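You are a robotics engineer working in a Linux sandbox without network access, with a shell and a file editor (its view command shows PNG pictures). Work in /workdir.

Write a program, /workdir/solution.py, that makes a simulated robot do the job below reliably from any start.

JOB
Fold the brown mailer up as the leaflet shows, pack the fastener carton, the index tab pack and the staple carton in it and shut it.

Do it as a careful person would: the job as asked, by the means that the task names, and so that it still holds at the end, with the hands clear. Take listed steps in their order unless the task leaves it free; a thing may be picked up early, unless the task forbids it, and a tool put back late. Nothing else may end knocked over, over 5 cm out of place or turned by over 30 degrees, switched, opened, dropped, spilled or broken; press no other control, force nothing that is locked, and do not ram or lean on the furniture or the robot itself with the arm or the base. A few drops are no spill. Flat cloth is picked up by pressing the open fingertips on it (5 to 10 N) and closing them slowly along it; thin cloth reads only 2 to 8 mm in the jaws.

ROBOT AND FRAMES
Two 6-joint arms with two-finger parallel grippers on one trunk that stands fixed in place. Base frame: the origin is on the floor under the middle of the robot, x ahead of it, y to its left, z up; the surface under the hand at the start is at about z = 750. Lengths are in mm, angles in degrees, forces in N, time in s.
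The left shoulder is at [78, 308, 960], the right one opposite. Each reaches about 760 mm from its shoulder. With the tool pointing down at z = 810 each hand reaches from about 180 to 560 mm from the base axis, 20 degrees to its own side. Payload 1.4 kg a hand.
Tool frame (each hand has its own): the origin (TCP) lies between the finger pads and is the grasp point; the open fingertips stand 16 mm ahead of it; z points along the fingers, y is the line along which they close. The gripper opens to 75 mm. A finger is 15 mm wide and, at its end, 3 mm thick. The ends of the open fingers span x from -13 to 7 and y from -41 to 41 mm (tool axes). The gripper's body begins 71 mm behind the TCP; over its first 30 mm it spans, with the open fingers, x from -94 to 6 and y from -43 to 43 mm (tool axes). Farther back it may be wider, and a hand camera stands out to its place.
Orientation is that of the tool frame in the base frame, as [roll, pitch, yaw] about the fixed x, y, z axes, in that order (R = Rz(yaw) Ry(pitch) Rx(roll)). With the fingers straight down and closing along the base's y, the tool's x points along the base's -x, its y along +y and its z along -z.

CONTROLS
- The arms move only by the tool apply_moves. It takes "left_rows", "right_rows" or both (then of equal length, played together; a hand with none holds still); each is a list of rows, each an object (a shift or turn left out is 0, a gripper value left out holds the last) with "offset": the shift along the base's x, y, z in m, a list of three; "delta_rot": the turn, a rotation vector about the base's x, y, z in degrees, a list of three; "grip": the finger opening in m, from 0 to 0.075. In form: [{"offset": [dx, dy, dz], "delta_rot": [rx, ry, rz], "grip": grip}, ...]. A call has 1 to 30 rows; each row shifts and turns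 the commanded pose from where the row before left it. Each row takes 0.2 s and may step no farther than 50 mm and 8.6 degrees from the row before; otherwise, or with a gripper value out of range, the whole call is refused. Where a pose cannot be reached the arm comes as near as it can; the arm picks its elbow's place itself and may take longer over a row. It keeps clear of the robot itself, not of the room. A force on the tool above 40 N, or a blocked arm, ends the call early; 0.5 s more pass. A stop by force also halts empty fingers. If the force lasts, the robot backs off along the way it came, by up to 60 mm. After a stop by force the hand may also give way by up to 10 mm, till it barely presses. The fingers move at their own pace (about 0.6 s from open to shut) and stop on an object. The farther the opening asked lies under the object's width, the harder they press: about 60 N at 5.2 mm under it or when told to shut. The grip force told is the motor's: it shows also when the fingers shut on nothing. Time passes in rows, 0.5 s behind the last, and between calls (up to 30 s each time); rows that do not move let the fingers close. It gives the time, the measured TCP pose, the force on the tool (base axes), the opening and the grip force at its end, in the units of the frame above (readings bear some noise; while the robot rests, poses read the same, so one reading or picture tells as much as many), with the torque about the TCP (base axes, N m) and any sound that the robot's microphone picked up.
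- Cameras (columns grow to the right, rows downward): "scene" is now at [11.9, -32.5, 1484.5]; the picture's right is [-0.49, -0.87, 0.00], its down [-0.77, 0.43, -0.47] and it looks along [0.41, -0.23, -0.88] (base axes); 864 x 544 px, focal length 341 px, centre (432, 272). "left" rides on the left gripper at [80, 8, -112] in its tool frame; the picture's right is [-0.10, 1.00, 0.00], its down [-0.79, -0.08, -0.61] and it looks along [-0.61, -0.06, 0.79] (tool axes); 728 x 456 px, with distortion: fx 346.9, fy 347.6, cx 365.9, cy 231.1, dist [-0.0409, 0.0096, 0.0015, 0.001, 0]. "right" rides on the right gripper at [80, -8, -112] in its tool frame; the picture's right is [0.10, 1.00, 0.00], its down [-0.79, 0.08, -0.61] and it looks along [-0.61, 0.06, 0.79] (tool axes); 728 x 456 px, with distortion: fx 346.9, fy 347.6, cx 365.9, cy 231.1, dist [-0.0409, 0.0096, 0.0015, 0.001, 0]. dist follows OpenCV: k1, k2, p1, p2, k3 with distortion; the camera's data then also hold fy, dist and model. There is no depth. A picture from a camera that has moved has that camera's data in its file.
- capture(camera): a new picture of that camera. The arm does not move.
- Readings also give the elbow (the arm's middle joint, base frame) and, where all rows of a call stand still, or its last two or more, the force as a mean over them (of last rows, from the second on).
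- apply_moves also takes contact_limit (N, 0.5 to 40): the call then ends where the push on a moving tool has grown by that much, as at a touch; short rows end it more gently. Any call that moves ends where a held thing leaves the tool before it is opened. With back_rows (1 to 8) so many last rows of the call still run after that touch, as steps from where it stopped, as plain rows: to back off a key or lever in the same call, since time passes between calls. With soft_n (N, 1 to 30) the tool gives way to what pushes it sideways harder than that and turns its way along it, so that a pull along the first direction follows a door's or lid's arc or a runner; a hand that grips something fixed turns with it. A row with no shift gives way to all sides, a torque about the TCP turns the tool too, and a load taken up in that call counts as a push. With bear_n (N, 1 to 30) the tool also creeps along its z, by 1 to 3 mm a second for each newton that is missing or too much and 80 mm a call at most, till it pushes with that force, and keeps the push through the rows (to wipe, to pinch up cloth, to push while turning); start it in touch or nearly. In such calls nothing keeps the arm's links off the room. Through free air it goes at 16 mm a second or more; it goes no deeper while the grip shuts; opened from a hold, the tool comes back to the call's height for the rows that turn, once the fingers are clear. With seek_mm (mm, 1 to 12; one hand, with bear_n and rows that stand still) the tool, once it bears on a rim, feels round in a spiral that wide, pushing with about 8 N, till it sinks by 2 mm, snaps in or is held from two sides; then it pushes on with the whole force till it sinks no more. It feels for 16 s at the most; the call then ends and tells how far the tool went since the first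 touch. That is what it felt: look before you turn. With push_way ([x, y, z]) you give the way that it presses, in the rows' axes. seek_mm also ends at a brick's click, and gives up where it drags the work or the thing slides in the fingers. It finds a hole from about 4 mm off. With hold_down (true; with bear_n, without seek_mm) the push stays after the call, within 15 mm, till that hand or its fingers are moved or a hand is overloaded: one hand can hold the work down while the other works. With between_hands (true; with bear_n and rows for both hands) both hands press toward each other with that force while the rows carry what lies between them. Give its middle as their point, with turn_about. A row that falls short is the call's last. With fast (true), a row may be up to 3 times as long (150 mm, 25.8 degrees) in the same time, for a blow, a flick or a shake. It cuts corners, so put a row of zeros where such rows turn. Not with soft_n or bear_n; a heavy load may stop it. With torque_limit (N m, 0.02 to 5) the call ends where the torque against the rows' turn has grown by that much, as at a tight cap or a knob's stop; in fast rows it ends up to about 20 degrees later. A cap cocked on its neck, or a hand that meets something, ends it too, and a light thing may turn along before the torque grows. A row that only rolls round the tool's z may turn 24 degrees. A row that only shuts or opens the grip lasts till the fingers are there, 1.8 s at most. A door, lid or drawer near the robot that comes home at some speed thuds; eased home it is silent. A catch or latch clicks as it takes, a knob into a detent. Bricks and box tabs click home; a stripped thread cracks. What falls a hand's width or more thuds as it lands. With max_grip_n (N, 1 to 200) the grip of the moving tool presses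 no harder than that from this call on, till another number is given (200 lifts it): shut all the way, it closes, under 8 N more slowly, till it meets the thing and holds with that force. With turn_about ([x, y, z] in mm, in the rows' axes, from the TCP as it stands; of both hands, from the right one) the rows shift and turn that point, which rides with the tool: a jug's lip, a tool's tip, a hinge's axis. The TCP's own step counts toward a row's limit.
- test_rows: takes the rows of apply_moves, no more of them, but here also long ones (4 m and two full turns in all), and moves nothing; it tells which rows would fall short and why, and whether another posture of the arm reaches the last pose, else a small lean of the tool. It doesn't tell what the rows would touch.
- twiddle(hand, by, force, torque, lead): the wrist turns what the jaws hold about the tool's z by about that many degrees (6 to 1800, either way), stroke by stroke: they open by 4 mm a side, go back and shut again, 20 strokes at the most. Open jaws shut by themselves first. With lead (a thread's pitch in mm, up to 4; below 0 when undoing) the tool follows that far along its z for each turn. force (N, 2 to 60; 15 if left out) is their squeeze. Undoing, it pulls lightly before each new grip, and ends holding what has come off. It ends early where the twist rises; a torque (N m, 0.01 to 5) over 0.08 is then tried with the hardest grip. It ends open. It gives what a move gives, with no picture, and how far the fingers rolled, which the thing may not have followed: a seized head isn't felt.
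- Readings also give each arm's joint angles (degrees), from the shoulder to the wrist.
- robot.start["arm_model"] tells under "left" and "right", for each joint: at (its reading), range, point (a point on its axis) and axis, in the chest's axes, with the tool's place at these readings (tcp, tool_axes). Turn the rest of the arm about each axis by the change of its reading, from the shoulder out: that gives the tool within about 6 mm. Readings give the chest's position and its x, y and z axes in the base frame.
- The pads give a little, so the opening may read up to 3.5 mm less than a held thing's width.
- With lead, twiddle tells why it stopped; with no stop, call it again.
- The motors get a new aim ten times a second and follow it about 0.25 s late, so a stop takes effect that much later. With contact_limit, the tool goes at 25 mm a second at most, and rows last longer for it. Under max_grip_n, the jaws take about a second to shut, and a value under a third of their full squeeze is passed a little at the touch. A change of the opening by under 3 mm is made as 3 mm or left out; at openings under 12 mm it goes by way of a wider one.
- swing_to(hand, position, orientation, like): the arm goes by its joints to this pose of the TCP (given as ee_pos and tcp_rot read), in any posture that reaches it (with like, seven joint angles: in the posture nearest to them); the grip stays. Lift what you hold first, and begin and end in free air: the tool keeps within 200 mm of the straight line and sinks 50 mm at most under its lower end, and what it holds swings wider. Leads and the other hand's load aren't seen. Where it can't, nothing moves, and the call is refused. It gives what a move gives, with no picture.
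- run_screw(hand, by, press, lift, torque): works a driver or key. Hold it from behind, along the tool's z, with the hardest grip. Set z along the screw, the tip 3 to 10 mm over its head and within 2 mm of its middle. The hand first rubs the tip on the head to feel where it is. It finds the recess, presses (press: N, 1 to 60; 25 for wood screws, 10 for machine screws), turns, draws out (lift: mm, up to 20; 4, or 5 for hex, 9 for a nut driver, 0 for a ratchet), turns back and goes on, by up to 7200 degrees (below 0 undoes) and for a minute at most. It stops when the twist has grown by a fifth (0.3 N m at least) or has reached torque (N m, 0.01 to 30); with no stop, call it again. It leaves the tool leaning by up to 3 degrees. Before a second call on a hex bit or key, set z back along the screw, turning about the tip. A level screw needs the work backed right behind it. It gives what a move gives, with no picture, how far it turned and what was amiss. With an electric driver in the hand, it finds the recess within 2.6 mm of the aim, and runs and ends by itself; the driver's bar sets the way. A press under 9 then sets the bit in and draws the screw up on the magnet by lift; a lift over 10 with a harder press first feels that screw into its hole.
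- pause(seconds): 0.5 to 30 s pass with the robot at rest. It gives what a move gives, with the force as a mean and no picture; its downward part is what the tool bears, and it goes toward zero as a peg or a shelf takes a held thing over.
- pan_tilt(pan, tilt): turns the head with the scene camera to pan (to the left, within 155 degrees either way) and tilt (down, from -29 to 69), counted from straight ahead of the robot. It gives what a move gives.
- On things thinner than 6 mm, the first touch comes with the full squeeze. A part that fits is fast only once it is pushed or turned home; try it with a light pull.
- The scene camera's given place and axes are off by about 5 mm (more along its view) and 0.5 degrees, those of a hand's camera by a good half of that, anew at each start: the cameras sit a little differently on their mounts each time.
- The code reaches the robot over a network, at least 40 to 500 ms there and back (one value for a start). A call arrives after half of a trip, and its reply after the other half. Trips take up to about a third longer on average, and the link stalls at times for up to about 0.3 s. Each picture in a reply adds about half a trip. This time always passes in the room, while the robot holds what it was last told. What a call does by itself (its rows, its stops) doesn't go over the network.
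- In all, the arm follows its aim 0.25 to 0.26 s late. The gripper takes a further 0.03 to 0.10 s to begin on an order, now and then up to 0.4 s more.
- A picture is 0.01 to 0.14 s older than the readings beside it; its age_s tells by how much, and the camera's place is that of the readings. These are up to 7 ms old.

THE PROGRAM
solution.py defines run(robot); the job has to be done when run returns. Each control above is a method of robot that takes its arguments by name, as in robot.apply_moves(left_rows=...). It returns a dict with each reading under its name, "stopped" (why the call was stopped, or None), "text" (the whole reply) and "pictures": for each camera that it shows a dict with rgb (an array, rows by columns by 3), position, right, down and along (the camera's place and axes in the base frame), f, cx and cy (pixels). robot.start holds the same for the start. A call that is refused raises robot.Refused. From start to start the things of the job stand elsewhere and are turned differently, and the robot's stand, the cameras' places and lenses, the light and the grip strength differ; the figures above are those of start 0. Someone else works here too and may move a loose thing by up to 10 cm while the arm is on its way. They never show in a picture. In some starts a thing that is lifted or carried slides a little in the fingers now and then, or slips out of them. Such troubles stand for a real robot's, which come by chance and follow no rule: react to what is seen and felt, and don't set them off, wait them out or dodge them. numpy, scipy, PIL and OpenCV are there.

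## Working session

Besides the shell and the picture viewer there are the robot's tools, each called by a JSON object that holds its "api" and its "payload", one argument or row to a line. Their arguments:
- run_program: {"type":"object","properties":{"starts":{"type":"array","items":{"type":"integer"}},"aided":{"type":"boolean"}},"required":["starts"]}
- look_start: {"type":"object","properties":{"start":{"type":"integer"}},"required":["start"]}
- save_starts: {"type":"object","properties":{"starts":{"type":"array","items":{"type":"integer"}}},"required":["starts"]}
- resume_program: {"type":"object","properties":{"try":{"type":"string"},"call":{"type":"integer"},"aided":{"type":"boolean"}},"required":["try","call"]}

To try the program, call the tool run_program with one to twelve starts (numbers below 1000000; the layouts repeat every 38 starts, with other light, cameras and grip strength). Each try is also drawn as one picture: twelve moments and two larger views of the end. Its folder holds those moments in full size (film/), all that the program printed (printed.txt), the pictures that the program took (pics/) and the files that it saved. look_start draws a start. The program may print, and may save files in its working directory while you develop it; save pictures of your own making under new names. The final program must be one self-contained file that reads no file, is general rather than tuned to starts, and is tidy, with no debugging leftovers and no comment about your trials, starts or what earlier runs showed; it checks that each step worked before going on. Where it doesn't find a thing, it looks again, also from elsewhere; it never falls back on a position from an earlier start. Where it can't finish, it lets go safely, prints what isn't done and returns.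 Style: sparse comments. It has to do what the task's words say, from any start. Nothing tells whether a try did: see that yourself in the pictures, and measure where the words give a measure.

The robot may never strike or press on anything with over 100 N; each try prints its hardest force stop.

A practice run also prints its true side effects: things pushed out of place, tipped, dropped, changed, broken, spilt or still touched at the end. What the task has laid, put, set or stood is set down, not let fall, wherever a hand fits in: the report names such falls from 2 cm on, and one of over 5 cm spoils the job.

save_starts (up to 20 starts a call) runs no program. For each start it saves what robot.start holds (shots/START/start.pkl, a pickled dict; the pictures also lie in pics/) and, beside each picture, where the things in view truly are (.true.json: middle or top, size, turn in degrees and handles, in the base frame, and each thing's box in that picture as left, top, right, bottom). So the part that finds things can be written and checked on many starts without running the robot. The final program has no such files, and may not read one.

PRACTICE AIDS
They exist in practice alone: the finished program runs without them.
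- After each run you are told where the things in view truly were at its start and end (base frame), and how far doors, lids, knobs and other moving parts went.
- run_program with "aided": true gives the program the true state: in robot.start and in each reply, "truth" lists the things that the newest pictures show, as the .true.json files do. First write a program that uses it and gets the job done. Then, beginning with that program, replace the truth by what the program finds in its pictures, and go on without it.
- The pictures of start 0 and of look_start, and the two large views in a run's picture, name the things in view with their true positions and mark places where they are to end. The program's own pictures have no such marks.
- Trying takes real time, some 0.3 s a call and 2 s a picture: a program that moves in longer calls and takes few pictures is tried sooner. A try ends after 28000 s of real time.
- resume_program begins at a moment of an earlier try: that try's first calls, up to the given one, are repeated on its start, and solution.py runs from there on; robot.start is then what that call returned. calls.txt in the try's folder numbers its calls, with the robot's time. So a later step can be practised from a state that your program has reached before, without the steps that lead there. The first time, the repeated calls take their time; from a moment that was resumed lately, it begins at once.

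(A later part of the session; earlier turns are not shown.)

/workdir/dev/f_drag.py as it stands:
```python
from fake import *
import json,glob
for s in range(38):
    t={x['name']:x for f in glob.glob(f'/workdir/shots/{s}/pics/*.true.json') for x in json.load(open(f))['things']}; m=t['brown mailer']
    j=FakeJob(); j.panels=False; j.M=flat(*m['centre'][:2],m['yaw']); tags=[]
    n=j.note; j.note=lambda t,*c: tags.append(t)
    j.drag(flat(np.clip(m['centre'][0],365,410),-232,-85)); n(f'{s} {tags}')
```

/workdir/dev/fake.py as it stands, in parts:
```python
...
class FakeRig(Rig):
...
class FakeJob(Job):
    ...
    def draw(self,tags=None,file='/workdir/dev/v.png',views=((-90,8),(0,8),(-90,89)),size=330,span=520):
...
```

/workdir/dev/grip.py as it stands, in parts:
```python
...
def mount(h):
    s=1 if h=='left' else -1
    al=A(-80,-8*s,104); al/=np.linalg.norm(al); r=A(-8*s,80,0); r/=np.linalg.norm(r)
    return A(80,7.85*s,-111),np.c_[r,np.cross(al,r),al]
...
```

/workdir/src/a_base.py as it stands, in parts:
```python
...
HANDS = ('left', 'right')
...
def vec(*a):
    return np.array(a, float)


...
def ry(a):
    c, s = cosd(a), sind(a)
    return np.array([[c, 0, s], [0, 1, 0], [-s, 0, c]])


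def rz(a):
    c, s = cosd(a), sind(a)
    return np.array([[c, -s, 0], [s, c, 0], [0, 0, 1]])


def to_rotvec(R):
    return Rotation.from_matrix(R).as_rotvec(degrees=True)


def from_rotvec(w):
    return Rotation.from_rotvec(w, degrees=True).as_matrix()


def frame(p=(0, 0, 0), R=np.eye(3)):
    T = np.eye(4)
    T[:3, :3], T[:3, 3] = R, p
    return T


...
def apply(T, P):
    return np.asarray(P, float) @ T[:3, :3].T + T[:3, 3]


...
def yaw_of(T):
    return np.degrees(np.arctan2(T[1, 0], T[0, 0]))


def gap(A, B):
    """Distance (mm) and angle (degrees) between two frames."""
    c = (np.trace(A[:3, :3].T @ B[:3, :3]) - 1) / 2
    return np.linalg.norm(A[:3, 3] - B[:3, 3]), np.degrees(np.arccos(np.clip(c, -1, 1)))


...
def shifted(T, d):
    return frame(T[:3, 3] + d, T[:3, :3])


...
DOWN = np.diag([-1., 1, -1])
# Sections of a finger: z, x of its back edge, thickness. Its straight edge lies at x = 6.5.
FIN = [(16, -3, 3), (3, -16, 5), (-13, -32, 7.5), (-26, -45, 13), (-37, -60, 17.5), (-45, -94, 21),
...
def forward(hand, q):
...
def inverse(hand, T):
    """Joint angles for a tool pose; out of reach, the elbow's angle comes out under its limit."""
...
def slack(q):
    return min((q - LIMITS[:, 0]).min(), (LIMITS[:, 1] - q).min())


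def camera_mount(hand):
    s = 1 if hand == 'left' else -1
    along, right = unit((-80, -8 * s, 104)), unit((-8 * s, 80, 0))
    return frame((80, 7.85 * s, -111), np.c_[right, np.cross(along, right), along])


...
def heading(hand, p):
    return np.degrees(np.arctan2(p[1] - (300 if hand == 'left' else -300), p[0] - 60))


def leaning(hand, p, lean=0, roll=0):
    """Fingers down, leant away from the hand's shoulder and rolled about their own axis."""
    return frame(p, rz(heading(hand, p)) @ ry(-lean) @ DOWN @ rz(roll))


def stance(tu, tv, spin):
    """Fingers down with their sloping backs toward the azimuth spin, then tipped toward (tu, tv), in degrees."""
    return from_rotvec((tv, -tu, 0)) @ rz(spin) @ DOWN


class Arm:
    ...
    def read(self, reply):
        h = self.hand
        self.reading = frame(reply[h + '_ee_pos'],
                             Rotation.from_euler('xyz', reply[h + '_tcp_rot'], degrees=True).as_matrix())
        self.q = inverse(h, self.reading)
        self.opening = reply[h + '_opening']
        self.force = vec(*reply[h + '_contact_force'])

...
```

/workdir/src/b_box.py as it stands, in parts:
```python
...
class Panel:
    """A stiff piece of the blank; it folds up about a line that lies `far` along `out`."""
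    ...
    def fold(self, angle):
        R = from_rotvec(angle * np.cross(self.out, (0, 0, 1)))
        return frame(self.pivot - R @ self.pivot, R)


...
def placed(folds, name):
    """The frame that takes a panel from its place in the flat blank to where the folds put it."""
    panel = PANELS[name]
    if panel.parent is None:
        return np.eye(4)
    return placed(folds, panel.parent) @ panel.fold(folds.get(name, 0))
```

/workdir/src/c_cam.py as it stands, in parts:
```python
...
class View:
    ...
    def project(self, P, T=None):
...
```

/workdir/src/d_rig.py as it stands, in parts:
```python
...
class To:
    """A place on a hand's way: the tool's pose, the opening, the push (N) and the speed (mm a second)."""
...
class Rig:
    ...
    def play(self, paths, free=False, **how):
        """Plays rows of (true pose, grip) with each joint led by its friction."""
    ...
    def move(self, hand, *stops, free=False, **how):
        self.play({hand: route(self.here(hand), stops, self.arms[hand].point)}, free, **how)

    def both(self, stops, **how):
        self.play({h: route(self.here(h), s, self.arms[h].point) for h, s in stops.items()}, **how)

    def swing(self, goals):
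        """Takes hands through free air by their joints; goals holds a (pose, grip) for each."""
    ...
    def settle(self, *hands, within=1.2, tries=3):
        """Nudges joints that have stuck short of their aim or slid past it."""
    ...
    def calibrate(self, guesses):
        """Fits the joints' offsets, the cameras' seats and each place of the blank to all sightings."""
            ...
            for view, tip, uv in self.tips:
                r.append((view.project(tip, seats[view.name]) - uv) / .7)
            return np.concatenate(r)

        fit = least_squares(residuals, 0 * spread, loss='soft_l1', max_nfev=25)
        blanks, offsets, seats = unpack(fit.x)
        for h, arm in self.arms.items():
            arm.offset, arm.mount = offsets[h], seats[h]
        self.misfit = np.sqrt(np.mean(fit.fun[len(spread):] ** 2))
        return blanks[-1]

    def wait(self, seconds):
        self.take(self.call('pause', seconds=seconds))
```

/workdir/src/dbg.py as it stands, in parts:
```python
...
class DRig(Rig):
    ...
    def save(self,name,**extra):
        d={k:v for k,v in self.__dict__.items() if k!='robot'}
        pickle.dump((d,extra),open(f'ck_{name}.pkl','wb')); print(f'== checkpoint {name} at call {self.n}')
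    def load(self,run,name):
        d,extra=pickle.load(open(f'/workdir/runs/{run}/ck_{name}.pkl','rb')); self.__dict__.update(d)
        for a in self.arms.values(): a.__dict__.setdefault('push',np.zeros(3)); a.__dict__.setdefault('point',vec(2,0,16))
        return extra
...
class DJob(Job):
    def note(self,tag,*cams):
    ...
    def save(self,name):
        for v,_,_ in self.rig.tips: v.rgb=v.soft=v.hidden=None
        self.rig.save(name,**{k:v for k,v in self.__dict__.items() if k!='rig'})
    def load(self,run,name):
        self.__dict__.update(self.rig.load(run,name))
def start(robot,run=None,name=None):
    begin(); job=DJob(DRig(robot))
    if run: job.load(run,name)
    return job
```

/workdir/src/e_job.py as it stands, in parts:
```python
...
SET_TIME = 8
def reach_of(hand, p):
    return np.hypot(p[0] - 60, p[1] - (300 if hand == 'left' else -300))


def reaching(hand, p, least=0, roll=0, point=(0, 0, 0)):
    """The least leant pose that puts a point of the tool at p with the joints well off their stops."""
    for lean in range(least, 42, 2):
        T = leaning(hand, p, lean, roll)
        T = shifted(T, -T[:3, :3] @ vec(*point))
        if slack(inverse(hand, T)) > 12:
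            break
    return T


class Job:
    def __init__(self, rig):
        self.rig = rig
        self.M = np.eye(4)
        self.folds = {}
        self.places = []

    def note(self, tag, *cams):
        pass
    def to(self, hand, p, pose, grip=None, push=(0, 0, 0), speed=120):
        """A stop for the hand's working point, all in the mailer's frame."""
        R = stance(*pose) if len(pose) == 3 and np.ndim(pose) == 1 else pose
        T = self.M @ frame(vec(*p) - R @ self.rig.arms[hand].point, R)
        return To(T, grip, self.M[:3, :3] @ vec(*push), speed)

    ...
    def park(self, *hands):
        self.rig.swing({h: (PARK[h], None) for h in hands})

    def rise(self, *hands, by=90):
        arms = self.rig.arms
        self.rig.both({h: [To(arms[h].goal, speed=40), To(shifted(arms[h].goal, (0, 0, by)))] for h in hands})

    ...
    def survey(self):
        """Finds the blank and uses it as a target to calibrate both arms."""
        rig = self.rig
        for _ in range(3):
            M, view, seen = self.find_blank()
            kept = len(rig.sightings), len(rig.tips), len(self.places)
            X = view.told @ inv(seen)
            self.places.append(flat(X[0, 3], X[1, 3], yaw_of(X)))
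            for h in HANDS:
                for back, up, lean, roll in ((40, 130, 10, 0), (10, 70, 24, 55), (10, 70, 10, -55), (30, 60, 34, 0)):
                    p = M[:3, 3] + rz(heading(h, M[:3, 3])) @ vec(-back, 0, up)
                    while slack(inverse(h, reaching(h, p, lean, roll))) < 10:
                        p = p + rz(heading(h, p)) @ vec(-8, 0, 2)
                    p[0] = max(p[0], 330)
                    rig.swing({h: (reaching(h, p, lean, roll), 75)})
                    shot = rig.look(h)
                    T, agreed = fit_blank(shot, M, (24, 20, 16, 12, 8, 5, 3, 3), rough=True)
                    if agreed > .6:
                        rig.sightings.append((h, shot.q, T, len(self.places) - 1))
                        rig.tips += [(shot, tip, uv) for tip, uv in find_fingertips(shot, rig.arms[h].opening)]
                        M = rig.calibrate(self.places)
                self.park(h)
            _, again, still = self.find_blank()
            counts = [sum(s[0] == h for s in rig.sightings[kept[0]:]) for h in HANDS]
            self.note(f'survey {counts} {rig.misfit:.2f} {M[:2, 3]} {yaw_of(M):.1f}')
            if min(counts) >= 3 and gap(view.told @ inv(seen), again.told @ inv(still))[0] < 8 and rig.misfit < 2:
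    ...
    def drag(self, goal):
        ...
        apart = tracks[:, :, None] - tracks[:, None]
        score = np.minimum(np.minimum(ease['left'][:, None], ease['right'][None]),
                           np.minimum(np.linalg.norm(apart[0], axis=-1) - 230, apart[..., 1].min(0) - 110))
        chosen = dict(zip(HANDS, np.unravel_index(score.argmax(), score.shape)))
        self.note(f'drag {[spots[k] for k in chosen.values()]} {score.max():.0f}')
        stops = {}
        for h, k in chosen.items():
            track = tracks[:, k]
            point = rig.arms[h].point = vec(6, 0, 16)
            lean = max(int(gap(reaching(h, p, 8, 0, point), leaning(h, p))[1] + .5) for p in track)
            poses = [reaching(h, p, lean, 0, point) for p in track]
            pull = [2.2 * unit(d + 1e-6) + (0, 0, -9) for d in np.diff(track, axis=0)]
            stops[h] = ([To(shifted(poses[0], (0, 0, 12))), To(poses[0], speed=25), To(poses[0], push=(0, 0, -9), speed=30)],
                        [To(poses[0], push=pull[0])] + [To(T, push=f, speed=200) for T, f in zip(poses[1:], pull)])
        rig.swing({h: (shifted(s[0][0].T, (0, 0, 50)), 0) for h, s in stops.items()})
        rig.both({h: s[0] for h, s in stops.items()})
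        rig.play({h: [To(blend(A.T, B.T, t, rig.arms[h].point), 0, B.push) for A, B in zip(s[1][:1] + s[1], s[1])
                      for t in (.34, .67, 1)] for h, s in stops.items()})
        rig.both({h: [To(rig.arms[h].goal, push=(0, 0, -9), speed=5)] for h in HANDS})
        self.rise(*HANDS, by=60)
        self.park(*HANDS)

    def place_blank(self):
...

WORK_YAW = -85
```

```bash
cd /workdir/src; python3 - <<'E'
s=open('e_job.py').read()
a=s.index('def reaching'); b=s.index('class Job')
s=s[:a]+'''def at_ease(hand, T):
    q = inverse(hand, T)
    return slack(q) > 10 and q[2] > 54


def lean_for(hand, p, least=0, roll=0):
    """The least lean at which a hand's fingertips get to p with the joints well off their stops."""
    return next((a for a in range(least, 40, 2) if at_ease(hand, leaning(hand, p, a, roll, TIP))), 40)


'''+s[b:]
s=s.replace('''                    while slack(inverse(h, reaching(h, p, lean, roll))) < 10:
                        p = p + rz(heading(h, p)) @ vec(-8, 0, 2)
                    p[0] = max(p[0], 330)
                    rig.swing({h: (reaching(h, p, lean, roll), 75)})
''','''                    p[0] = max(p[0], 330)
                    while not at_ease(h, leaning(h, p, lean_for(h, p, lean, roll), roll, TIP)) and reach_of(h, p) > 400:
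                        p = p + rz(heading(h, p)) @ vec(-8, 0, 2)
                    rig.swing({h: (leaning(h, p, lean_for(h, p, lean, roll), roll, TIP), 75)})
''')
s=s.replace('''            point = rig.arms[h].point = vec(6, 0, 16)
            lean = max(int(gap(reaching(h, p, 8, 0, point), leaning(h, p))[1] + .5) for p in track)
            poses = [reaching(h, p, lean, 0, point) for p in track]
''','''            rig.arms[h].point = TIP
            lean = max(lean_for(h, p, 8) for p in track)
            poses = [leaning(h, p, lean, 0, TIP) for p in track]
''')
s=s.replace("((40, 130, 10, 0), (10, 70, 24, 55), (10, 70, 10, -55), (30, 60, 34, 0))","((40, 115, 10, 0), (10, 60, 24, 55), (10, 60, 10, -55), (30, 50, 34, 0))")
open('e_job.py','w').write(s)
s=open('a_base.py').read()
s=s.replace('''def leaning(hand, p, lean=0, roll=0):
    """Fingers down, leant away from the hand's shoulder and rolled about their own axis."""
    return frame(p, rz(heading(hand, p)) @ ry(-lean) @ DOWN @ rz(roll))''','''def leaning(hand, p, lean=0, roll=0, point=(0, 0, 0)):
    """A point of the tool at p, the fingers leant away from the shoulder and rolled about their own axis."""
    R = rz(heading(hand, p)) @ ry(-lean) @ DOWN @ rz(roll)
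    return frame(p - R @ vec(*point), R)''')
s=s.replace("# Sections of a finger","TIP = vec(6, 0, 16)\n# Sections of a finger")
open('a_base.py','w').write(s)
E
cd ../dev; python3 f_drag.py; cd ..; cat > solution.py <<'E'
import sys; sys.path.insert(0,'/workdir/src')
from dbg import *
def run(robot):
    job=start(robot); job.park(*HANDS); job.place_blank(); job.note('placed','scene'); job.save('placed')
E
```

```text
(no output)
```

{"api": "run_program", "payload": {
  "starts": [38,42],
  "aided": true
}}

```text
start 38: the program ran to its end; ended at 269 s after 102 calls; force stops 0; side effects: none; picture: runs/029_start38/film.png
truly, at the start (base frame, mm): brown mailer middle [455.0, -299.0, 751.0], turned -12.0 degrees; fastener carton middle [379.0, 147.0, 766.0], turned -94.0 degrees; brown mailer inside top [456.0, -295.0, 753.0], turned -12.0 degrees; index tab pack middle [464.0, 147.0, 766.0], turned -90.0 degrees; staple carton middle [549.0, 147.0, 766.0], turned -87.0 degrees; brown mailer left outer wall middle [330.0, -272.0, 751.0], turned to -0.0 degrees (shut 90.0, open 0.0); brown mailer left wall top middle [293.0, -264.0, 751.0], turned to -0.0 degrees (shut 90.0, open 0.0); brown mailer left back ear middle [362.0, -186.0, 751.0], turned to 0.0 degrees (shut 90.0, open 0.0); brown mailer left inner wall middle [257.0, -255.0, 751.0], turned to -0.0 degrees (shut 90.0, open 0.0); brown mailer left front ear middle [323.0, -363.0, 751.0], turned to -0.0 degrees (shut 90.0, open 0.0); brown mailer left lid wing middle [390.0, -98.0, 751.0], turned to 0.0 degrees (shut 90.0, open 0.0); brown mailer back wall middle [475.0, -209.0, 751.0], turned to -0.0 degrees (shut 90.0, open 0.0); brown mailer front wall middle [435.0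, -389.0, 751.0], turned to 0.0 degrees (shut 90.0, open 0.0); brown mailer lid middle [495.0, -121.0, 751.0], turned to 0.0 degrees (shut 90.0, open 0.0); brown mailer right back ear middle [588.0, -236.0, 751.0], turned to 0.0 degrees (shut 90.0, open 0.0); brown mailer right outer wall middle [580.0, -327.0, 751.0], turned to -0.0 degrees (shut 90.0, open 0.0)
truly, at the end (base frame, mm): brown mailer middle [429.0, -232.0, 752.0], turned -82.0 degrees; fastener carton middle [379.0, 147.0, 766.0], turned -94.0 degrees; brown mailer inside top [433.0, -232.0, 753.0], turned -82.0 degrees; index tab pack middle [464.0, 147.0, 766.0], turned -90.0 degrees; staple carton middle [549.0, 147.0, 766.0], turned -87.0 degrees; brown mailer right front ear middle [355.0, -360.0, 752.0], turned to 0.0 degrees (shut 90.0, open 0.0); brown mailer right inner wall middle [457.0, -434.0, 752.0], turned to 0.0 degrees (shut 90.0, open 0.0); brown mailer right wall top middle [452.0, -397.0, 752.0], turned to -0.0 degrees (shut 90.0, open 0.0); brown mailer right outer wall middle [447.0, -359.0, 752.0], turned to 0.0 degrees (shut 90.0, open 0.0); brown mailer front wall middle [338.0, -245.0, 752.0], turned to 0.0 degrees (shut 90.0, open 0.0); brown mailer right back ear middle [535.0, -334.0, 752.0], turned to 0.0 degrees (shut 90.0, open 0.0); brown mailer left front ear middle [323.0, -131.0, 752.0], turned to 0.0 degrees (shut 90.0, open 0.0); brown mailer back wall middle [520.0, -219.0, 752.0], turned to -0.0 degrees (shut 90.0, open 0.0); cleaning drawer middle [413.0, -650.0, 637.0], slid to 0.0 (shut 0.0, open 270.0); brown mailer left outer wall middle [411.0, -106.0, 752.0], turned to 0.0 degrees (shut 90.0, open 0.0); goods board middle [464.0, 147.0, 754.0], turned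 -90.0 degrees
truly, parts that move: brown mailer left outer wall turns from 90 (shut) to 0 (open) degrees: -0 at the start, -0 to -0 on the way, 0 at the end; brown mailer left wall top turns from 90 (shut) to 0 (open) degrees: -0 at the start, -0.1 to 0.1 on the way, -0 at the end; brown mailer left back ear turns from 90 (shut) to 0 (open) degrees: 0 at the start, 0 to 0.1 on the way, 0.1 at the end; brown mailer left inner wall turns from 90 (shut) to 0 (open) degrees: -0 at the start, -0 to 0.1 on the way, 0 at the end; brown mailer left front ear turns from 90 (shut) to 0 (open) degrees: -0 at the start, -0 to -0 on the way, 0 at the end; brown mailer left lid wing turns from 90 (shut) to 0 (open) degrees: 0 at the start, 0 to 0.1 on the way, 0.1 at the end; brown mailer back wall turns from 90 (shut) to 0 (open) degrees: -0 at the start, -0 to -0 on the way, -0 at the end; brown mailer front wall turns from 90 (shut) to 0 (open) degrees: 0 at the start, 0 to 0 on the way, 0 at the end

start 42: the program crashed; ended at 173 s after 64 calls; force stops 0; side effects: none; picture: runs/029_start42/film.png
truly, at the start (base frame, mm): brown mailer middle [441.0, -270.0, 751.0], turned -134.0 degrees; fastener carton middle [340.0, 90.0, 766.0], turned -93.0 degrees; brown mailer inside top [444.0, -273.0, 753.0], turned -134.0 degrees; index tab pack middle [425.0, 90.0, 766.0], turned -90.0 degrees; staple carton middle [510.0, 90.0, 766.0], turned -87.0 degrees; brown mailer front wall middle [375.0, -207.0, 751.0], turned to 0.0 degrees (shut 90.0, open 0.0); brown mailer right front ear middle [295.0, -290.0, 751.0], turned to -0.0 degrees (shut 90.0, open 0.0); brown mailer right outer wall middle [352.0, -362.0, 751.0], turned to -0.0 degrees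 (shut 90.0, open 0.0); brown mailer left front ear middle [456.0, -124.0, 751.0], turned to -0.0 degrees (shut 90.0, open 0.0); brown mailer right wall top middle [325.0, -389.0, 751.0], turned to 0.0 degrees (shut 90.0, open 0.0); brown mailer right inner wall middle [299.0, -416.0, 751.0], turned to 0.0 degrees (shut 90.0, open 0.0); brown mailer left outer wall middle [530.0, -178.0, 751.0], turned to -0.0 degrees (shut 90.0, open 0.0); brown mailer right back ear middle [425.0, -416.0, 751.0], turned to 0.0 degrees (shut 90.0, open 0.0); brown mailer back wall middle [507.0, -335.0, 751.0], turned to -0.0 degrees (shut 90.0, open 0.0); brown mailer left wall top middle [556.0, -151.0, 751.0], turned to 0.0 degrees (shut 90.0, open 0.0); goods board middle [425.0, 90.0, 754.0], turned -90.0 degrees
truly, at the end (base frame, mm): brown mailer middle [393.0, -228.0, 752.0], turned -90.0 degrees; fastener carton middle [340.0, 90.0, 766.0], turned -93.0 degrees; brown mailer inside top [397.0, -228.0, 753.0], turned -90.0 degrees; index tab pack middle [425.0, 90.0, 766.0], turned -90.0 degrees; staple carton middle [510.0, 90.0, 766.0], turned -87.0 degrees; brown mailer right front ear middle [303.0, -344.0, 752.0], turned to 0.0 degrees (shut 90.0, open 0.0); brown mailer right inner wall middle [394.0, -431.0, 751.0], turned to 0.0 degrees (shut 90.0, open 0.0); brown mailer right wall top middle [394.0, -394.0, 752.0], turned to -0.0 degrees (shut 90.0, open 0.0); brown mailer right outer wall middle [394.0, -356.0, 752.0], turned to 0.0 degrees (shut 90.0, open 0.0); brown mailer front wall middle [302.0, -228.0, 752.0], turned to 0.0 degrees (shut 90.0, open 0.0); brown mailer right back ear middle [484.0, -344.0, 752.0], turned to 0.0 degrees (shut 90.0, open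 0.0); brown mailer back wall middle [486.0, -228.0, 751.0], turned to -0.0 degrees (shut 90.0, open 0.0); brown mailer left front ear middle [303.0, -113.0, 752.0], turned to 0.0 degrees (shut 90.0, open 0.0); brown mailer right lid wing middle [576.0, -336.0, 752.0], turned to 0.0 degrees (shut 90.0, open 0.0); cleaning drawer middle [363.0, -700.0, 637.0], slid to 0.0 (shut 0.0, open 270.0); brown mailer left outer wall middle [393.0, -100.0, 752.0], turned to 0.0 degrees (shut 90.0, open 0.0)
truly, parts that move: brown mailer front wall turns from 90 (shut) to 0 (open) degrees: 0 at the start, 0 to 0 on the way, 0 at the end; brown mailer right front ear turns from 90 (shut) to 0 (open) degrees: -0 at the start, -0 to -0 on the way, 0 at the end; brown mailer right outer wall turns from 90 (shut) to 0 (open) degrees: -0 at the start, -0 to -0 on the way, 0 at the end; brown mailer left front ear turns from 90 (shut) to 0 (open) degrees: -0 at the start, -0 to -0 on the way, 0 at the end; brown mailer right wall top turns from 90 (shut) to 0 (open) degrees: 0 at the start, -0.1 to 0.1 on the way, -0 at the end; brown mailer right inner wall turns from 90 (shut) to 0 (open) degrees: 0 at the start, 0 to 0.1 on the way, 0 at the end; brown mailer left outer wall turns from 90 (shut) to 0 (open) degrees: -0 at the start, -0 to -0 on the way, 0 at the end; brown mailer right back ear turns from 90 (shut) to 0 (open) degrees: 0 at the start, 0 to 0 on the way, 0 at the end
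Traceback (most recent call last):
  File "solution.py", line 4, in run
    job=start(robot); job.park(*HANDS); job.place_blank(); job.note('placed','scene'); job.save('placed')
                                        ~~~~~~~~~~~~~~~^^
  File "/workdir/src/e_job.py", line 152, in place_blank
    raise Trouble('the blank does not follow the fingers')
a_base.Trouble: the blank does not follow the fingers
```

```bash
cd /workdir; for d in $(ls -d runs/* | tail -2); do dev/o $d; done
```

```text
#23 59s survey [4, 4] 2.03 [ 443.3 -304.6] -13.4: M=455,-299,751 -12 t0  
#45 114s survey [4, 4] 1.45 [ 442.1 -302. ] -13.0: M=455,-299,751 -12 t0  
#46 114s leaflet 789.0: M=455,-299,751 -12 t0  
#46 114s drag [(-70, 90, 2.7), (115, -85, 2.7)] -8: M=455,-299,751 -12 t0  
#55 144s dragged [ 422.4 -259. ] -65.2: M=435,-257,752 -65 t0  
#55 144s drag [(-130, 35, 2.7), (205, -30, 2.7)] 73: M=435,-257,752 -65 t0  
#63 167s dragged [ 418.5 -239.8] -78.8: M=431,-237,752 -78 t0  
#63 167s drag [(-205, 30, 2.7), (205, -30, 2.7)] 133: M=431,-237,752 -78 t0  
#71 188s dragged [ 416.  -236.1] -81.7: M=429,-234,752 -81 t0  
#71 188s drag [(-205, 30, 2.7), (205, -30, 2.7)] 133: M=429,-234,752 -81 t0  
#79 208s dragged [ 415.7 -234.8] -82.4: M=429,-232,752 -82 t0  
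#101 268s survey [4, 4] 1.38 [ 416.8 -236.2] -82.5: M=429,-232,752 -82 t0  
#102 268s placed: M=429,-232,752 -82 t0  
== checkpoint placed at call 102
#23 61s survey [4, 4] 1.66 [ 443.9 -270.4] -134.3: M=441,-270,751 -134 t0  
#24 61s leaflet 711.0: M=441,-270,751 -134 t0  
#24 61s drag [(-130, -35, 2.7), (70, 90, 2.7)] -18: M=441,-270,751 -134 t0  
#32 88s dragged [ 405.1 -228.2] -99.3: M=401,-228,752 -99 t0  
#32 88s drag [(-205, 30, 2.7), (130, 35, 2.7)] 95: M=401,-228,752 -99 t0  
#40 110s dragged [ 399.4 -228.3] -93.2: M=395,-228,752 -93 t0  
#40 110s drag [(-205, 30, 2.7), (205, 30, 2.7)] 119: M=395,-228,752 -93 t0  
#48 130s dragged [ 398.2 -228.5] -91.1: M=394,-228,752 -91 t0  
#48 130s drag [(-205, 30, 2.7), (205, 30, 2.7)] 127: M=394,-228,752 -91 t0  
#56 151s dragged [ 397.2 -228.5] -90.3: M=393,-228,752 -90 t0  
#56 151s drag [(-205, 30, 2.7), (205, 30, 2.7)] 130: M=393,-228,752 -90 t0  
#64 172s dragged [ 397.2 -228.4] -90.1: M=393,-228,752 -90 t0  
  File "solution.py", line 4, in run
    job=start(robot); job.park(*HANDS); job.place_blank(); job.note('placed','scene'); job.save('placed')
                                        ~~~~~~~~~~~~~~~^^
  File "/workdir/src/e_job.py", line 152, in place_blank
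    raise Trouble('the blank does not follow the fingers')
a_base.Trouble: the blank does not follow the fingers
```

```bash
cd /workdir; cat > dev/calres.py <<'E'
from fake import *
d,e=pickle.load(open(f'/workdir/runs/{sys.argv[1]}/ck_{sys.argv[2]}.pkl','rb'))
rig=FakeRig(); rig.__dict__.update(d); places=e['places']
blanks=[rig.calibrate(places)]; np.set_printoptions(precision=2)
for h in HANDS: print(h,rig.arms[h].offset,rig.arms[h].mount[:3,3]-camera_mount(h)[:3,3],to_rotvec(rig.arms[h].mount[:3,:3]@camera_mount(h)[:3,:3].T))
np.set_printoptions(precision=1)
for h,q,T,k in rig.sightings:
    a=rig.arms[h]; X=forward(h,q+a.offset)@a.mount@inv(T); print(h[0],k,q.round(),X[:3,3],to_rotvec(X[:3,:3]@rz(-yaw_of(X)))[:2],round(yaw_of(X),1))
print([(v.name[0],*(v.project(t,rig.arms[v.name].mount)-uv).round(1)) for v,t,uv in rig.tips].__repr__().replace('np.float64',''))
E
cd dev; python3 calres.py 029_start38 placed
```

```text
left [ 0.51  0.45  0.07  1.83  0.06 -0.38] [-0.52 -3.83  1.24] [-0.26 -0.19 -0.65]
right [-0.51  0.4  -0.14  3.07  0.49  0.7 ] [-0.34 -1.18  1.57] [ 0.13 -0.47  0.  ]
l 0 [56. 50. 56. 32. 90.  0.] [ 444.1 -302.7  749.1] [ 0.1 -0. ] -12.9
l 0 [ 61.  58.  57.  23.  93. -51.] [ 442.8 -302.9  749.9] [0.3 0.4] -13.4
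l 0 [53. 58. 59. 23. 87. 53.] [ 441.7 -304.9  750.6] [-0.1 -0.2] -13.2
l 0 [57. 58. 56. 24. 90.  1.] [ 442.7 -304.3  750. ] [-0.  0.] -13.1
r 0 [  0.  21. 101.  47.  90.   0.] [ 443.  -304.1  749.4] [0.1 0.1] -13.1
r 0 [ -7.  18. 124.  12.  86.  48.] [ 443.  -304.3  750.2] [-0.1 -0.1] -13.0
r 0 [  6.  27. 107.  33.  91. -50.] [ 442.7 -303.5  749.8] [-0.  0.] -13.3
r 0 [  0.  11. 138.  -6.  90.  -1.] [ 442.3 -302.5  751.4] [-0.1  0.1] -13.1
l 1 [56. 53. 55. 32. 88.  1.] [ 419.5 -234.8  749. ] [ 0.1 -0.2] -82.1
l 1 [ 60.  61.  54.  24.  92. -51.] [ 416.  -236.3  749.7] [0.  0.1] -82.4
l 1 [52. 61. 59. 19. 87. 52.] [ 415.9 -236.6  750.2] [-0.1 -0. ] -82.8
l 1 [56. 61. 57. 23. 90.  0.] [ 417.5 -236.4  750.7] [-0.1  0.1] -82.6
r 1 [ 11.  15. 110.  42.  88.   0.] [ 416.9 -238.   749.7] [-0.3  0.1] -82.7
r 1 [  3.  14. 130.  10.  87.  48.] [ 416.8 -236.2  750.3] [-0.1 -0.1] -82.5
r 1 [ 17.  23. 113.  31.  90. -49.] [ 416.7 -235.8  749.3] [0.3 0. ] -82.6
r 1 [ 11.   7. 142.  -7.  90.  -0.] [ 416.3 -235.8  751.3] [-0.   0.1] -82.6
[('l', (0.1), (0.1)), ('l', (3.8), (-5.9)), ('l', (-7.1), (2.4)), ('l', (-0.2), (0.1)), ('l', (-0.1), (-0.2)), ('r', (-0.0), (-0.1)), ('r', (-0.1), (0.0)), ('r', (0.2), (-0.1)), ('r', (0.2), (0.3)), ('r', (-0.1), (0.2)), ('r', (-0.1), (0.0)), ('r', (-0.0), (-0.1)), ('r', (0.1), (0.0)), ('l', (0.1), (-0.6)), ('l', (-0.2), (0.1)), ('l', (-0.0), (-0.2)), ('l', (0.4), (0.2)), ('r', (0.0), (0.0)), ('r', (0.0), (-0.1)), ('r', (0.2), (0.0)), ('r', (-0.2), (0.2)), ('r', (-0.1), (0.0)), ('r', (-0.1), (0.2)), ('r', (-0.0), (0.0))]
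```

```bash
cd /workdir/src; python3 - <<'E'
s=open('d_rig.py').read()
s=s.replace("np.sqrt(np.mean(fit.fun[len(spread):] ** 2))","np.percentile(np.abs(fit.fun[len(spread):]), 80)")
open('d_rig.py','w').write(s)
s=open('e_job.py').read()
s=s.replace('''        rig.both({h: [To(rig.arms[h].goal, push=(0, 0, -9), speed=5)] for h in HANDS})
''','''        for _ in range(8):
            short = {h: (apply(a.goal, TIP) - apply(a.pose, TIP)) * (1, 1, 0) for h, a in rig.arms.items()}
            self.note(f'short {list(short.values())}')
            if max(map(np.linalg.norm, short.values())) < 4:
                break
            rig.play({h: [To(a.goal, 0, a.push + .1 * np.clip(short[h], -7, 7))] * 2 for h, a in rig.arms.items()})
        rig.both({h: [To(a.pose, push=(0, 0, -9), speed=30)] for h, a in rig.arms.items()})
''')
s=s.replace("2.2 * unit","2.7 * unit")
s=s.replace('''

WORK_YAW = -85
''','''
    # ------------------------------------------------------------ creasing on the table

    def spot(self, name, u, v, angle=None, z=0):
        """A point of a panel that is folded by an angle, and the way that its inner face looks."""
        T = placed(self.folds if angle is None else {**self.folds, name: angle}, name)
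        return apply(T, (u, v, z)), T[:3, 2]

    def over(self, hand, stop, height):
        """Brings a hand through the air to above a stop."""
        arm = self.rig.arms[hand]
        top = TABLE + height
        here, there = apply(arm.goal, arm.point)[2], apply(stop.T, arm.point)[2]
        if here < top - 3:
            self.rig.move(hand, To(shifted(arm.goal, (0, 0, top - here))))
        self.rig.swing({hand: (shifted(stop.T, (0, 0, max(top - there, 0))), stop.grip)})

    def hold(self, hand, u, v, pose, force=18, height=60):
        """Pins the blank to the table with a shut hand."""
        self.rig.arms[hand].point = TIP
        self.over(hand, self.to(hand, (u, v, 0), pose, 0), height)
        self.rig.move(hand, self.to(hand, (u, v, 12), pose), self.to(hand, (u, v, CARD), pose, speed=25),
                      self.to(hand, (u, v, CARD), pose, push=(0, 0, -force), speed=25))
        self.note(f'hold {hand}')

    def peel(self, hand, name, u, v, force, angle, tv=0, height=60):
        """Raises a panel off the table by the friction of a fingertip that presses on its cut edge."""
        rig, s = self.rig, np.sign(u)
        rig.arms[hand].point = vec(2 + 4 * np.sign(tv), -s * 20, 16)
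        far = abs(u - PANELS[name].pivot[0])

        def pose(tilt):
            return ry(s * tilt) @ stance(0, tv, 90)

        def pressing(a):
            p, up = self.spot(name, u, v, a)
            inward = np.cross((0, s, 0), up) * -1
            return self.to(hand, p, pose(8 + a / 2), push=force * inward + min(a, 10) * 8 / far * up, speed=18)

        self.over(hand, self.to(hand, (u + s * 7, v, 0), pose(8), 40), height)
        rig.move(hand, self.to(hand, (u + s * 7, v, 8), pose(8), speed=70))
        rig.settle(hand)
        rig.move(hand, self.to(hand, (u + s * 6, v, 0), pose(8), push=(0, 0, -2), speed=18),
                 self.to(hand, (u, v, 0), pose(8), push=(0, 0, -2), speed=18),
                 self.to(hand, (u, v, 0), pose(8), push=(-s * force, 0, -1.5), speed=10))
        self.note(f'edge {name}')
        rig.move(hand, *[pressing(a) for a in np.linspace(0, angle, 9)[1:]])
        self.folds[name] = angle
        self.note(f'peeled {name}', 'scene')
        rig.move(hand, To(pressing(angle).T, speed=12), self.to(hand, (u + s * 10, v, 12), pose(25), speed=50))
        self.folds[name] = .4 * angle

    def sweep(self, hand, name, u, v, angles, pose, moment, speed=50):
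        """Takes a fingertip round a panel's hinge, pushing on its outer face; pose depends on the angle."""
        lever = (vec(u, v, 0) - PANELS[name].pivot) @ PANELS[name].out
        stops = []
        for a, share in angles:
            p, inward = self.spot(name, u, v, a)
            stops.append(self.to(hand, p, pose(a), push=share * moment / lever * inward, speed=speed))
        self.rig.move(hand, *stops)

    def crease_back_ear(self, s):
        hand, name, v = SIDE[s], SIDE[s] + ' back ear', 82
        tv = 8 if s < 0 else 0
        self.peel(hand, name, s * 143.3, v, 5, 40, tv)

        def pose(a):
            return ry(s * np.interp(a, (20, 170), (25, 32 if s < 0 else 25))) @ stance(0, tv * (1 + a / 120), 90)

        self.rig.move(hand, self.to(hand, (s * 148, v, 6), pose(20), speed=30), self.to(hand, (s * 136, v, 7), pose(20), speed=20))
        self.sweep(hand, name, s * 128, v, [(a, 1) for a in range(20, 161, 20)] + [(EAR_FOLD, 1.5)], pose, 55)
        self.folds[name] = EAR_FOLD
        self.rig.wait(SET_TIME)
        self.note(f'flat {name}', 'scene')
        self.sweep(hand, name, s * 128, v, [(150, 1), (130, .6), (110, .3), (90, 0), (70, 0), (55, 0)], pose, 55)
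        self.folds[name] = 95
        self.note(f'set {name}', 'scene')

    def lift_front_wall(self, s):
        """Peels up a front ear, takes it between the fingers and lifts the wall by it."""
        rig, hand, ear, v = self.rig, SIDE[s], SIDE[s] + ' front ear', -100
        self.peel(hand, ear, s * 143.3, v, 5, 32)
        self.note('released')
        R = ry(s * 60) @ stance(0, -15, 90)
        rig.arms[hand].point = vec(2, 0, 16)

        def holding(wall, grip=None, force=0, speed=25):
            T = placed({'front': wall}, 'front')
            p = apply(T @ PANELS[ear].fold(30), (s * 116, v - 6, CARD / 2))
            return self.to(hand, p, T[:3, :3] @ R, grip, force * T[:3, 2], speed)

        rig.move(hand, self.to(hand, (s * 165, v, 30), R, 22, speed=60), self.to(hand, (s * 150, v - 6, 16), R, speed=40),
                 self.to(hand, (s * 127, v - 6, 16), R, speed=25))
        self.folds[ear] = 22
        self.note('jaws', 'scene')
        rig.move(hand, holding(0, 16), holding(0, 0))
        self.folds[ear] = 30
        self.note('pinched', 'scene')
        rig.move(hand, *[holding(a, force=f) for a, f in ((5, 2), (14, 4), (25, 3), (35, 3), (45, 3))])
        self.folds['front'] = 45
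        self.note('lifted', 'scene')
        rig.move(hand, holding(33, force=1.5), holding(21), holding(21, 20))
        self.folds.update({'front': 21, ear: 25})
        away = holding(21).T @ frame((0, 0, -45))
        rig.move(hand, To(away, speed=60))
        self.folds[ear] = 13
        self.note('let go', 'scene')

    def crease_front_wall(self, s):
        rig, hand, u = self.rig, SIDE[s], s * 50
        rig.arms[hand].point = vec(2, 0, 16)

        def pose(a):
            return stance(-s * np.interp(a, (20, 160), (0, 20)), 28, 90 + s * 90)

        self.over(hand, self.to(hand, (u, -140, 8), pose(20), 0), 60)
        rig.move(hand, self.to(hand, (u, -140, 8), pose(20), speed=60), self.to(hand, (u, -120, 8), pose(20), speed=25))
        self.note('wedge front')
        self.sweep(hand, 'front', u, -112, [(a, 1) for a in range(20, 91, 14)], pose, 150)
        self.folds['front'] = 90
        self.note('upright', 'scene')
        self.sweep(hand, 'front', u, -112, [(a, 1) for a in range(100, 161, 10)] + [(165, 1)], pose, 150)
        self.folds['front'] = 165
        rig.wait(SET_TIME)
        self.note('flat front', 'scene')
        self.sweep(hand, 'front', u, -112, [(150, .8), (130, .5), (110, .2), (90, 0), (75, 0), (60, 0)], pose, 150)
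        self.folds['front'] = 95
        self.note('set front', 'scene')


WORK_YAW = -85
EAR_FOLD = 165
''')
open('e_job.py','w').write(s)
E
cd ../dev; cat > f1.py <<'E'
from fake import *
for X,yaw in ((410,-85),(360,-85),(410,-92),(360,-92)):
    print('==',X,yaw); j=FakeJob(X,yaw); j.panels=X==410 and yaw==-85
    j.hold('right',45,95,stance(0,0,110)); j.crease_back_ear(-1)
    j.lift_front_wall(-1); j.crease_front_wall(-1)
    if j.panels: j.draw(['flat left','pinched','lifted','flat front'])
E
python3 f1.py
```

```text
== 410 -85
  hold right:  [r:back -0 z16]
  edge left back ear: lJ=-35j3
  peeled left back ear: lJ=-29j3 [l:left back ear 0 z16]
  flat left back ear: hh=-4@28/30 [l:left back ear -1 z16]
  set left back ear: hh=-3@0/10 [l:left back ear 4 z8]
  edge left front ear:  [l:left front ear -0 z16]
  peeled left front ear:  [l:left front ear 0 z16]
  jaws: ltab=5 [l:left top 4 z-45] [l:left inner 3 z-45]
  pinched: ltab=6 [l:left front ear -1 z12] [l:left inner 4 z-71]
  lifted: lJ=11j5 ltab=-42 [l:left front ear -1 z-5] [l:left outer -1 z-45] [l:left top -1 z-89] [l:left inner -1 z-101]
  let go: ltab=-39 [l:left inner -1 z-53]
  wedge front: hh=19@14/43 lJ=-28j3 lroom=3 ltab=12
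  upright: lJ=-30j3 lroom=24 [l:front -1 z12]
  flat front: lJ=11j3 [l:front -1 z16]
  set front: lJ=-15j3
== 360 -85
  edge left back ear: hh=14@33/34 lJ=-1j3
  peeled left back ear: hh=11@0/16 lJ=12j3
  flat left back ear: hh=-4@28/30
  set left back ear: hh=-3@0/10
  edge left front ear: lroom=-7
  peeled left front ear: lroom=-2
  released: lroom=1
  jaws: lroom=-7 ltab=5
  pinched: lroom=7 ltab=6
  lifted: lJ=9j6 lroom=11 ltab=-42
  let go: ltab=-39
  wedge front: lJ=-23j3 lroom=-6 ltab=11
  upright: lJ=-24j3 lroom=-6
  set front: lJ=4j3 lroom=14
== 410 -92
  edge left back ear: lJ=-54j3
  peeled left back ear: lJ=-48j3
  flat left back ear: hh=1@44/46 lJ=-21j3
  set left back ear: hh=9@0/10 lJ=-19j3
  edge left front ear: lJ=-8j3
  jaws: ltab=5
  pinched: ltab=6
  lifted: lJ=5j5 ltab=-42
  let go: lJ=7j5 ltab=-39
  wedge front: lJ=5j3 lroom=6 ltab=10
  upright: lJ=1j3
== 360 -92
  edge left back ear: lJ=-23j3
  peeled left back ear: hh=20@18/30 lJ=-18j3
  flat left back ear: hh=-4@28/30
  set left back ear: hh=-3@0/10
  edge left front ear: lroom=0
  peeled left front ear: lroom=3
  released: lroom=6
  jaws: lroom=11 ltab=5
  pinched: ltab=6
  lifted: lJ=7j5 ltab=-42
  let go: lJ=9j5 ltab=-39
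  wedge front: lroom=-12 ltab=6
  upright: lroom=-6
  set front: lroom=14
```

```bash
cd /workdir
cd src; python3 - <<'E'
s=open('e_job.py').read()
a=s.index('    def peel(self'); 
s=s[:a]+'''    def peel(self, hand, panel, edge, pose, force, angle):
        """Raises a panel off the table by the friction of a fingertip that presses on its cut edge."""
        rig, out, edge = self.rig, panel.out, vec(*edge, 0)
        R = stance(*pose)
        rig.arms[hand].point = vec(6 if R[2, 0] < 0 else -2, 20 * np.sign(R[:, 1] @ out), 16)
        lever = (edge - panel.pivot) @ out

        def tipped(a):
            return from_rotvec(a * np.cross((0, 0, 1), out)) @ R

        def pressing(a):
            T = panel.fold(a)
            push = T[:3, :3] @ (-force * out + (0, 0, min(a / 7, 1.4)))
            return self.to(hand, apply(T, edge), tipped(a / 2), push=push, speed=lever / 3)

        self.over(hand, self.to(hand, edge + 7 * out, R, 40), 75)
        rig.move(hand, self.to(hand, edge + 7 * out + (0, 0, 8), R, speed=70))
        rig.settle(hand)
        rig.move(hand, self.to(hand, edge + 6 * out, R, push=(0, 0, -2), speed=18),
                 self.to(hand, edge, R, push=(0, 0, -2), speed=18),
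                 self.to(hand, edge, R, push=-force * out + (0, 0, -1.5), speed=10))
        self.note('edge')
        rig.move(hand, *[pressing(a) for a in np.linspace(0, angle, 9)[1:]])
        self.note('peeled', 'scene')
        rig.move(hand, To(pressing(angle).T, speed=12), self.to(hand, edge + 9 * out + (0, 0, 10), tipped(17), speed=50))

    def sweep(self, hand, name, u, v, angles, pose, moment, z=0, speed=50):
        """Takes a fingertip round a panel's hinge, pushing on its outer face; pose depends on the angle."""
        lever = (vec(u, v, 0) - PANELS[name].pivot) @ PANELS[name].out
        stops = []
        for a, share in angles:
            p, inward = self.spot(name, u, v, a, z)
            stops.append(self.to(hand, p, pose(a), push=share * moment / lever * inward, speed=speed))
        self.rig.move(hand, *stops)

    def crease(self, hand, name, u, v, start, pose, moment, z=0, most=165):
        """Folds a panel nearly flat and holds it there, so that it springs back to about a right angle."""
        self.sweep(hand, name, u, v, [(a, 1) for a in np.linspace(start, most, 10)], pose, moment, z)
        self.folds[name] = most
        self.rig.wait(SET_TIME)
        self.note(f'flat {name}', 'scene')
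        self.sweep(hand, name, u, v, [(150, .8), (130, .5), (110, .2), (90, 0), (75, 0), (60, 0)], pose, moment, z)
        self.folds[name] = 95
        self.note(f'set {name}', 'scene')

    def crease_back_ear(self, s):
        hand, name, v = SIDE[s], SIDE[s] + ' back ear', 82
        self.peel(hand, PANELS[name], (s * 143.3, v), (-s * 10, 12, 90) if s > 0 else (14, 10, 90), 5, 40)
        self.folds[name] = 16

        def pose(a):
            return stance(-s * np.interp(a, (20, 165), (27, 27 if s > 0 else 35)), 15, 90)

        self.rig.move(hand, self.to(hand, (s * 148, v, 6), pose(20), speed=30), self.to(hand, (s * 136, v, 7), pose(20), speed=20))
        self.crease(hand, name, s * 128, v, 20, pose, 55)

    def crease_front_wall(self):
        """Peels the whole front half up about the back wall's crease to get a finger under the front wall."""
        rig, u = self.rig, 55
        self.peel('right', Panel(None, (0, -1), -57.5, []), (u, -126.2), (-10, 8, 180), 4.5, 30)
        self.note('let go', 'scene')

        def pose(a):
            return stance(-np.interp(a, (20, 165), (12, 20)), np.interp(a, (20, 165), (35, 25)), 180)

        rig.move('right', self.to('right', (u, -130, 6), pose(20), speed=30), self.to('right', (u, -113, 6), pose(20), speed=20))
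        self.note('wedged', 'scene')
        self.rise('left', by=35)
        self.note('rocked', 'scene')
        spot, lean = (-55, 30), (30, 10, 10)
        rig.move('left', self.to('left', (*spot, 35), lean), self.to('left', (*spot, 15), lean, speed=40))
        rig.both({'left': [self.to('left', (*spot, CARD), lean, speed=15), self.to('left', (*spot, CARD), lean, push=(0, 0, -22), speed=25)],
                  'right': [self.to('right', (u, -113, 7), pose(20), push=(0, 1.5, 2), speed=2)]})
        self.folds.update(front=18, back=12)
        self.note('pinned', 'scene')
        self.crease('right', 'front', u, -112, 20, pose, 150)


WORK_YAW = -65
'''
open('e_job.py','w').write(s)
E
cd ../dev; cat > f1.py <<'E'
from fake import *
for X,yaw in ((392,-65),(362,-65)):
    print('==',X,yaw); j=FakeJob(X,yaw); j.panels=X>380
    j.hold('right',55,90,stance(-15,10,120)); j.crease_back_ear(-1)
    j.rise('left','right'); j.park('right'); j.note('x')
    j.hold('left',-45,90,stance(30,15,10),height=90); j.crease_back_ear(1); j.crease_front_wall()
    if j.panels: j.draw(['flat left','flat right','wedged','flat front'])
E
python3 f1.py
```

```text
== 392 -65
  hold right:  [r:back -1 z16]
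  edge: hh=18@33/34 [l:left back ear 0 z16]
  peeled: hh=16@0/16
  flat left back ear: hh=1@32/33 [l:left back ear -1 z16]
  set left back ear: hh=7@0/9
  hold left:  [l:back -1 z16] [l:left back ear 4 z-45]
  edge:  [l:left back ear 4 z-45] [r:right back ear 0 z16]
  peeled: rJ=6j4 [l:left back ear 4 z-45]
  flat right back ear: hh=5@30/32 rJ=7j4 [l:left back ear 4 z-45] [r:right back ear -1 z16]
  set right back ear: hh=5@0/9 [l:left back ear 4 z-45]
  edge: hh=22@8/34 rJ=-4j6 [l:left back ear 4 z-45] [r:front 0 z16]
  peeled: rJ=-6j6 [l:left back ear 4 z-45]
  let go: rJ=-12j6 rroom=23 [l:left back ear 4 z-45]
  wedged: rJ=-15j6 rroom=21 [l:left back ear 4 z-45] [r:front 1 z16]
  pinned: rJ=-11j6 [l:base -0 z16] [r:front -1 z3]
  flat front: hh=7@19/20 rJ=-11j6 [r:front -1 z16]
  set front: hh=8@0/12 rJ=-6j6 [r:front -1 z16]
== 362 -65
  edge: hh=18@33/34
  peeled: hh=15@1/16
  flat left back ear: hh=0@32/33
  set left back ear: hh=5@0/9
  flat right back ear: hh=5@30/32
  set right back ear: hh=5@0/9
  edge: hh=19@8/34 rJ=-4j6 rroom=14
  peeled: rJ=-8j6 rroom=18
  let go: rJ=-15j6 rroom=-6
  wedged: rJ=-21j6 rroom=-6
  pinned: rJ=-15j6 rroom=6
  flat front: hh=7@19/20 rJ=-15j6 rroom=8
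  set front: hh=8@0/12 rJ=-8j6
```

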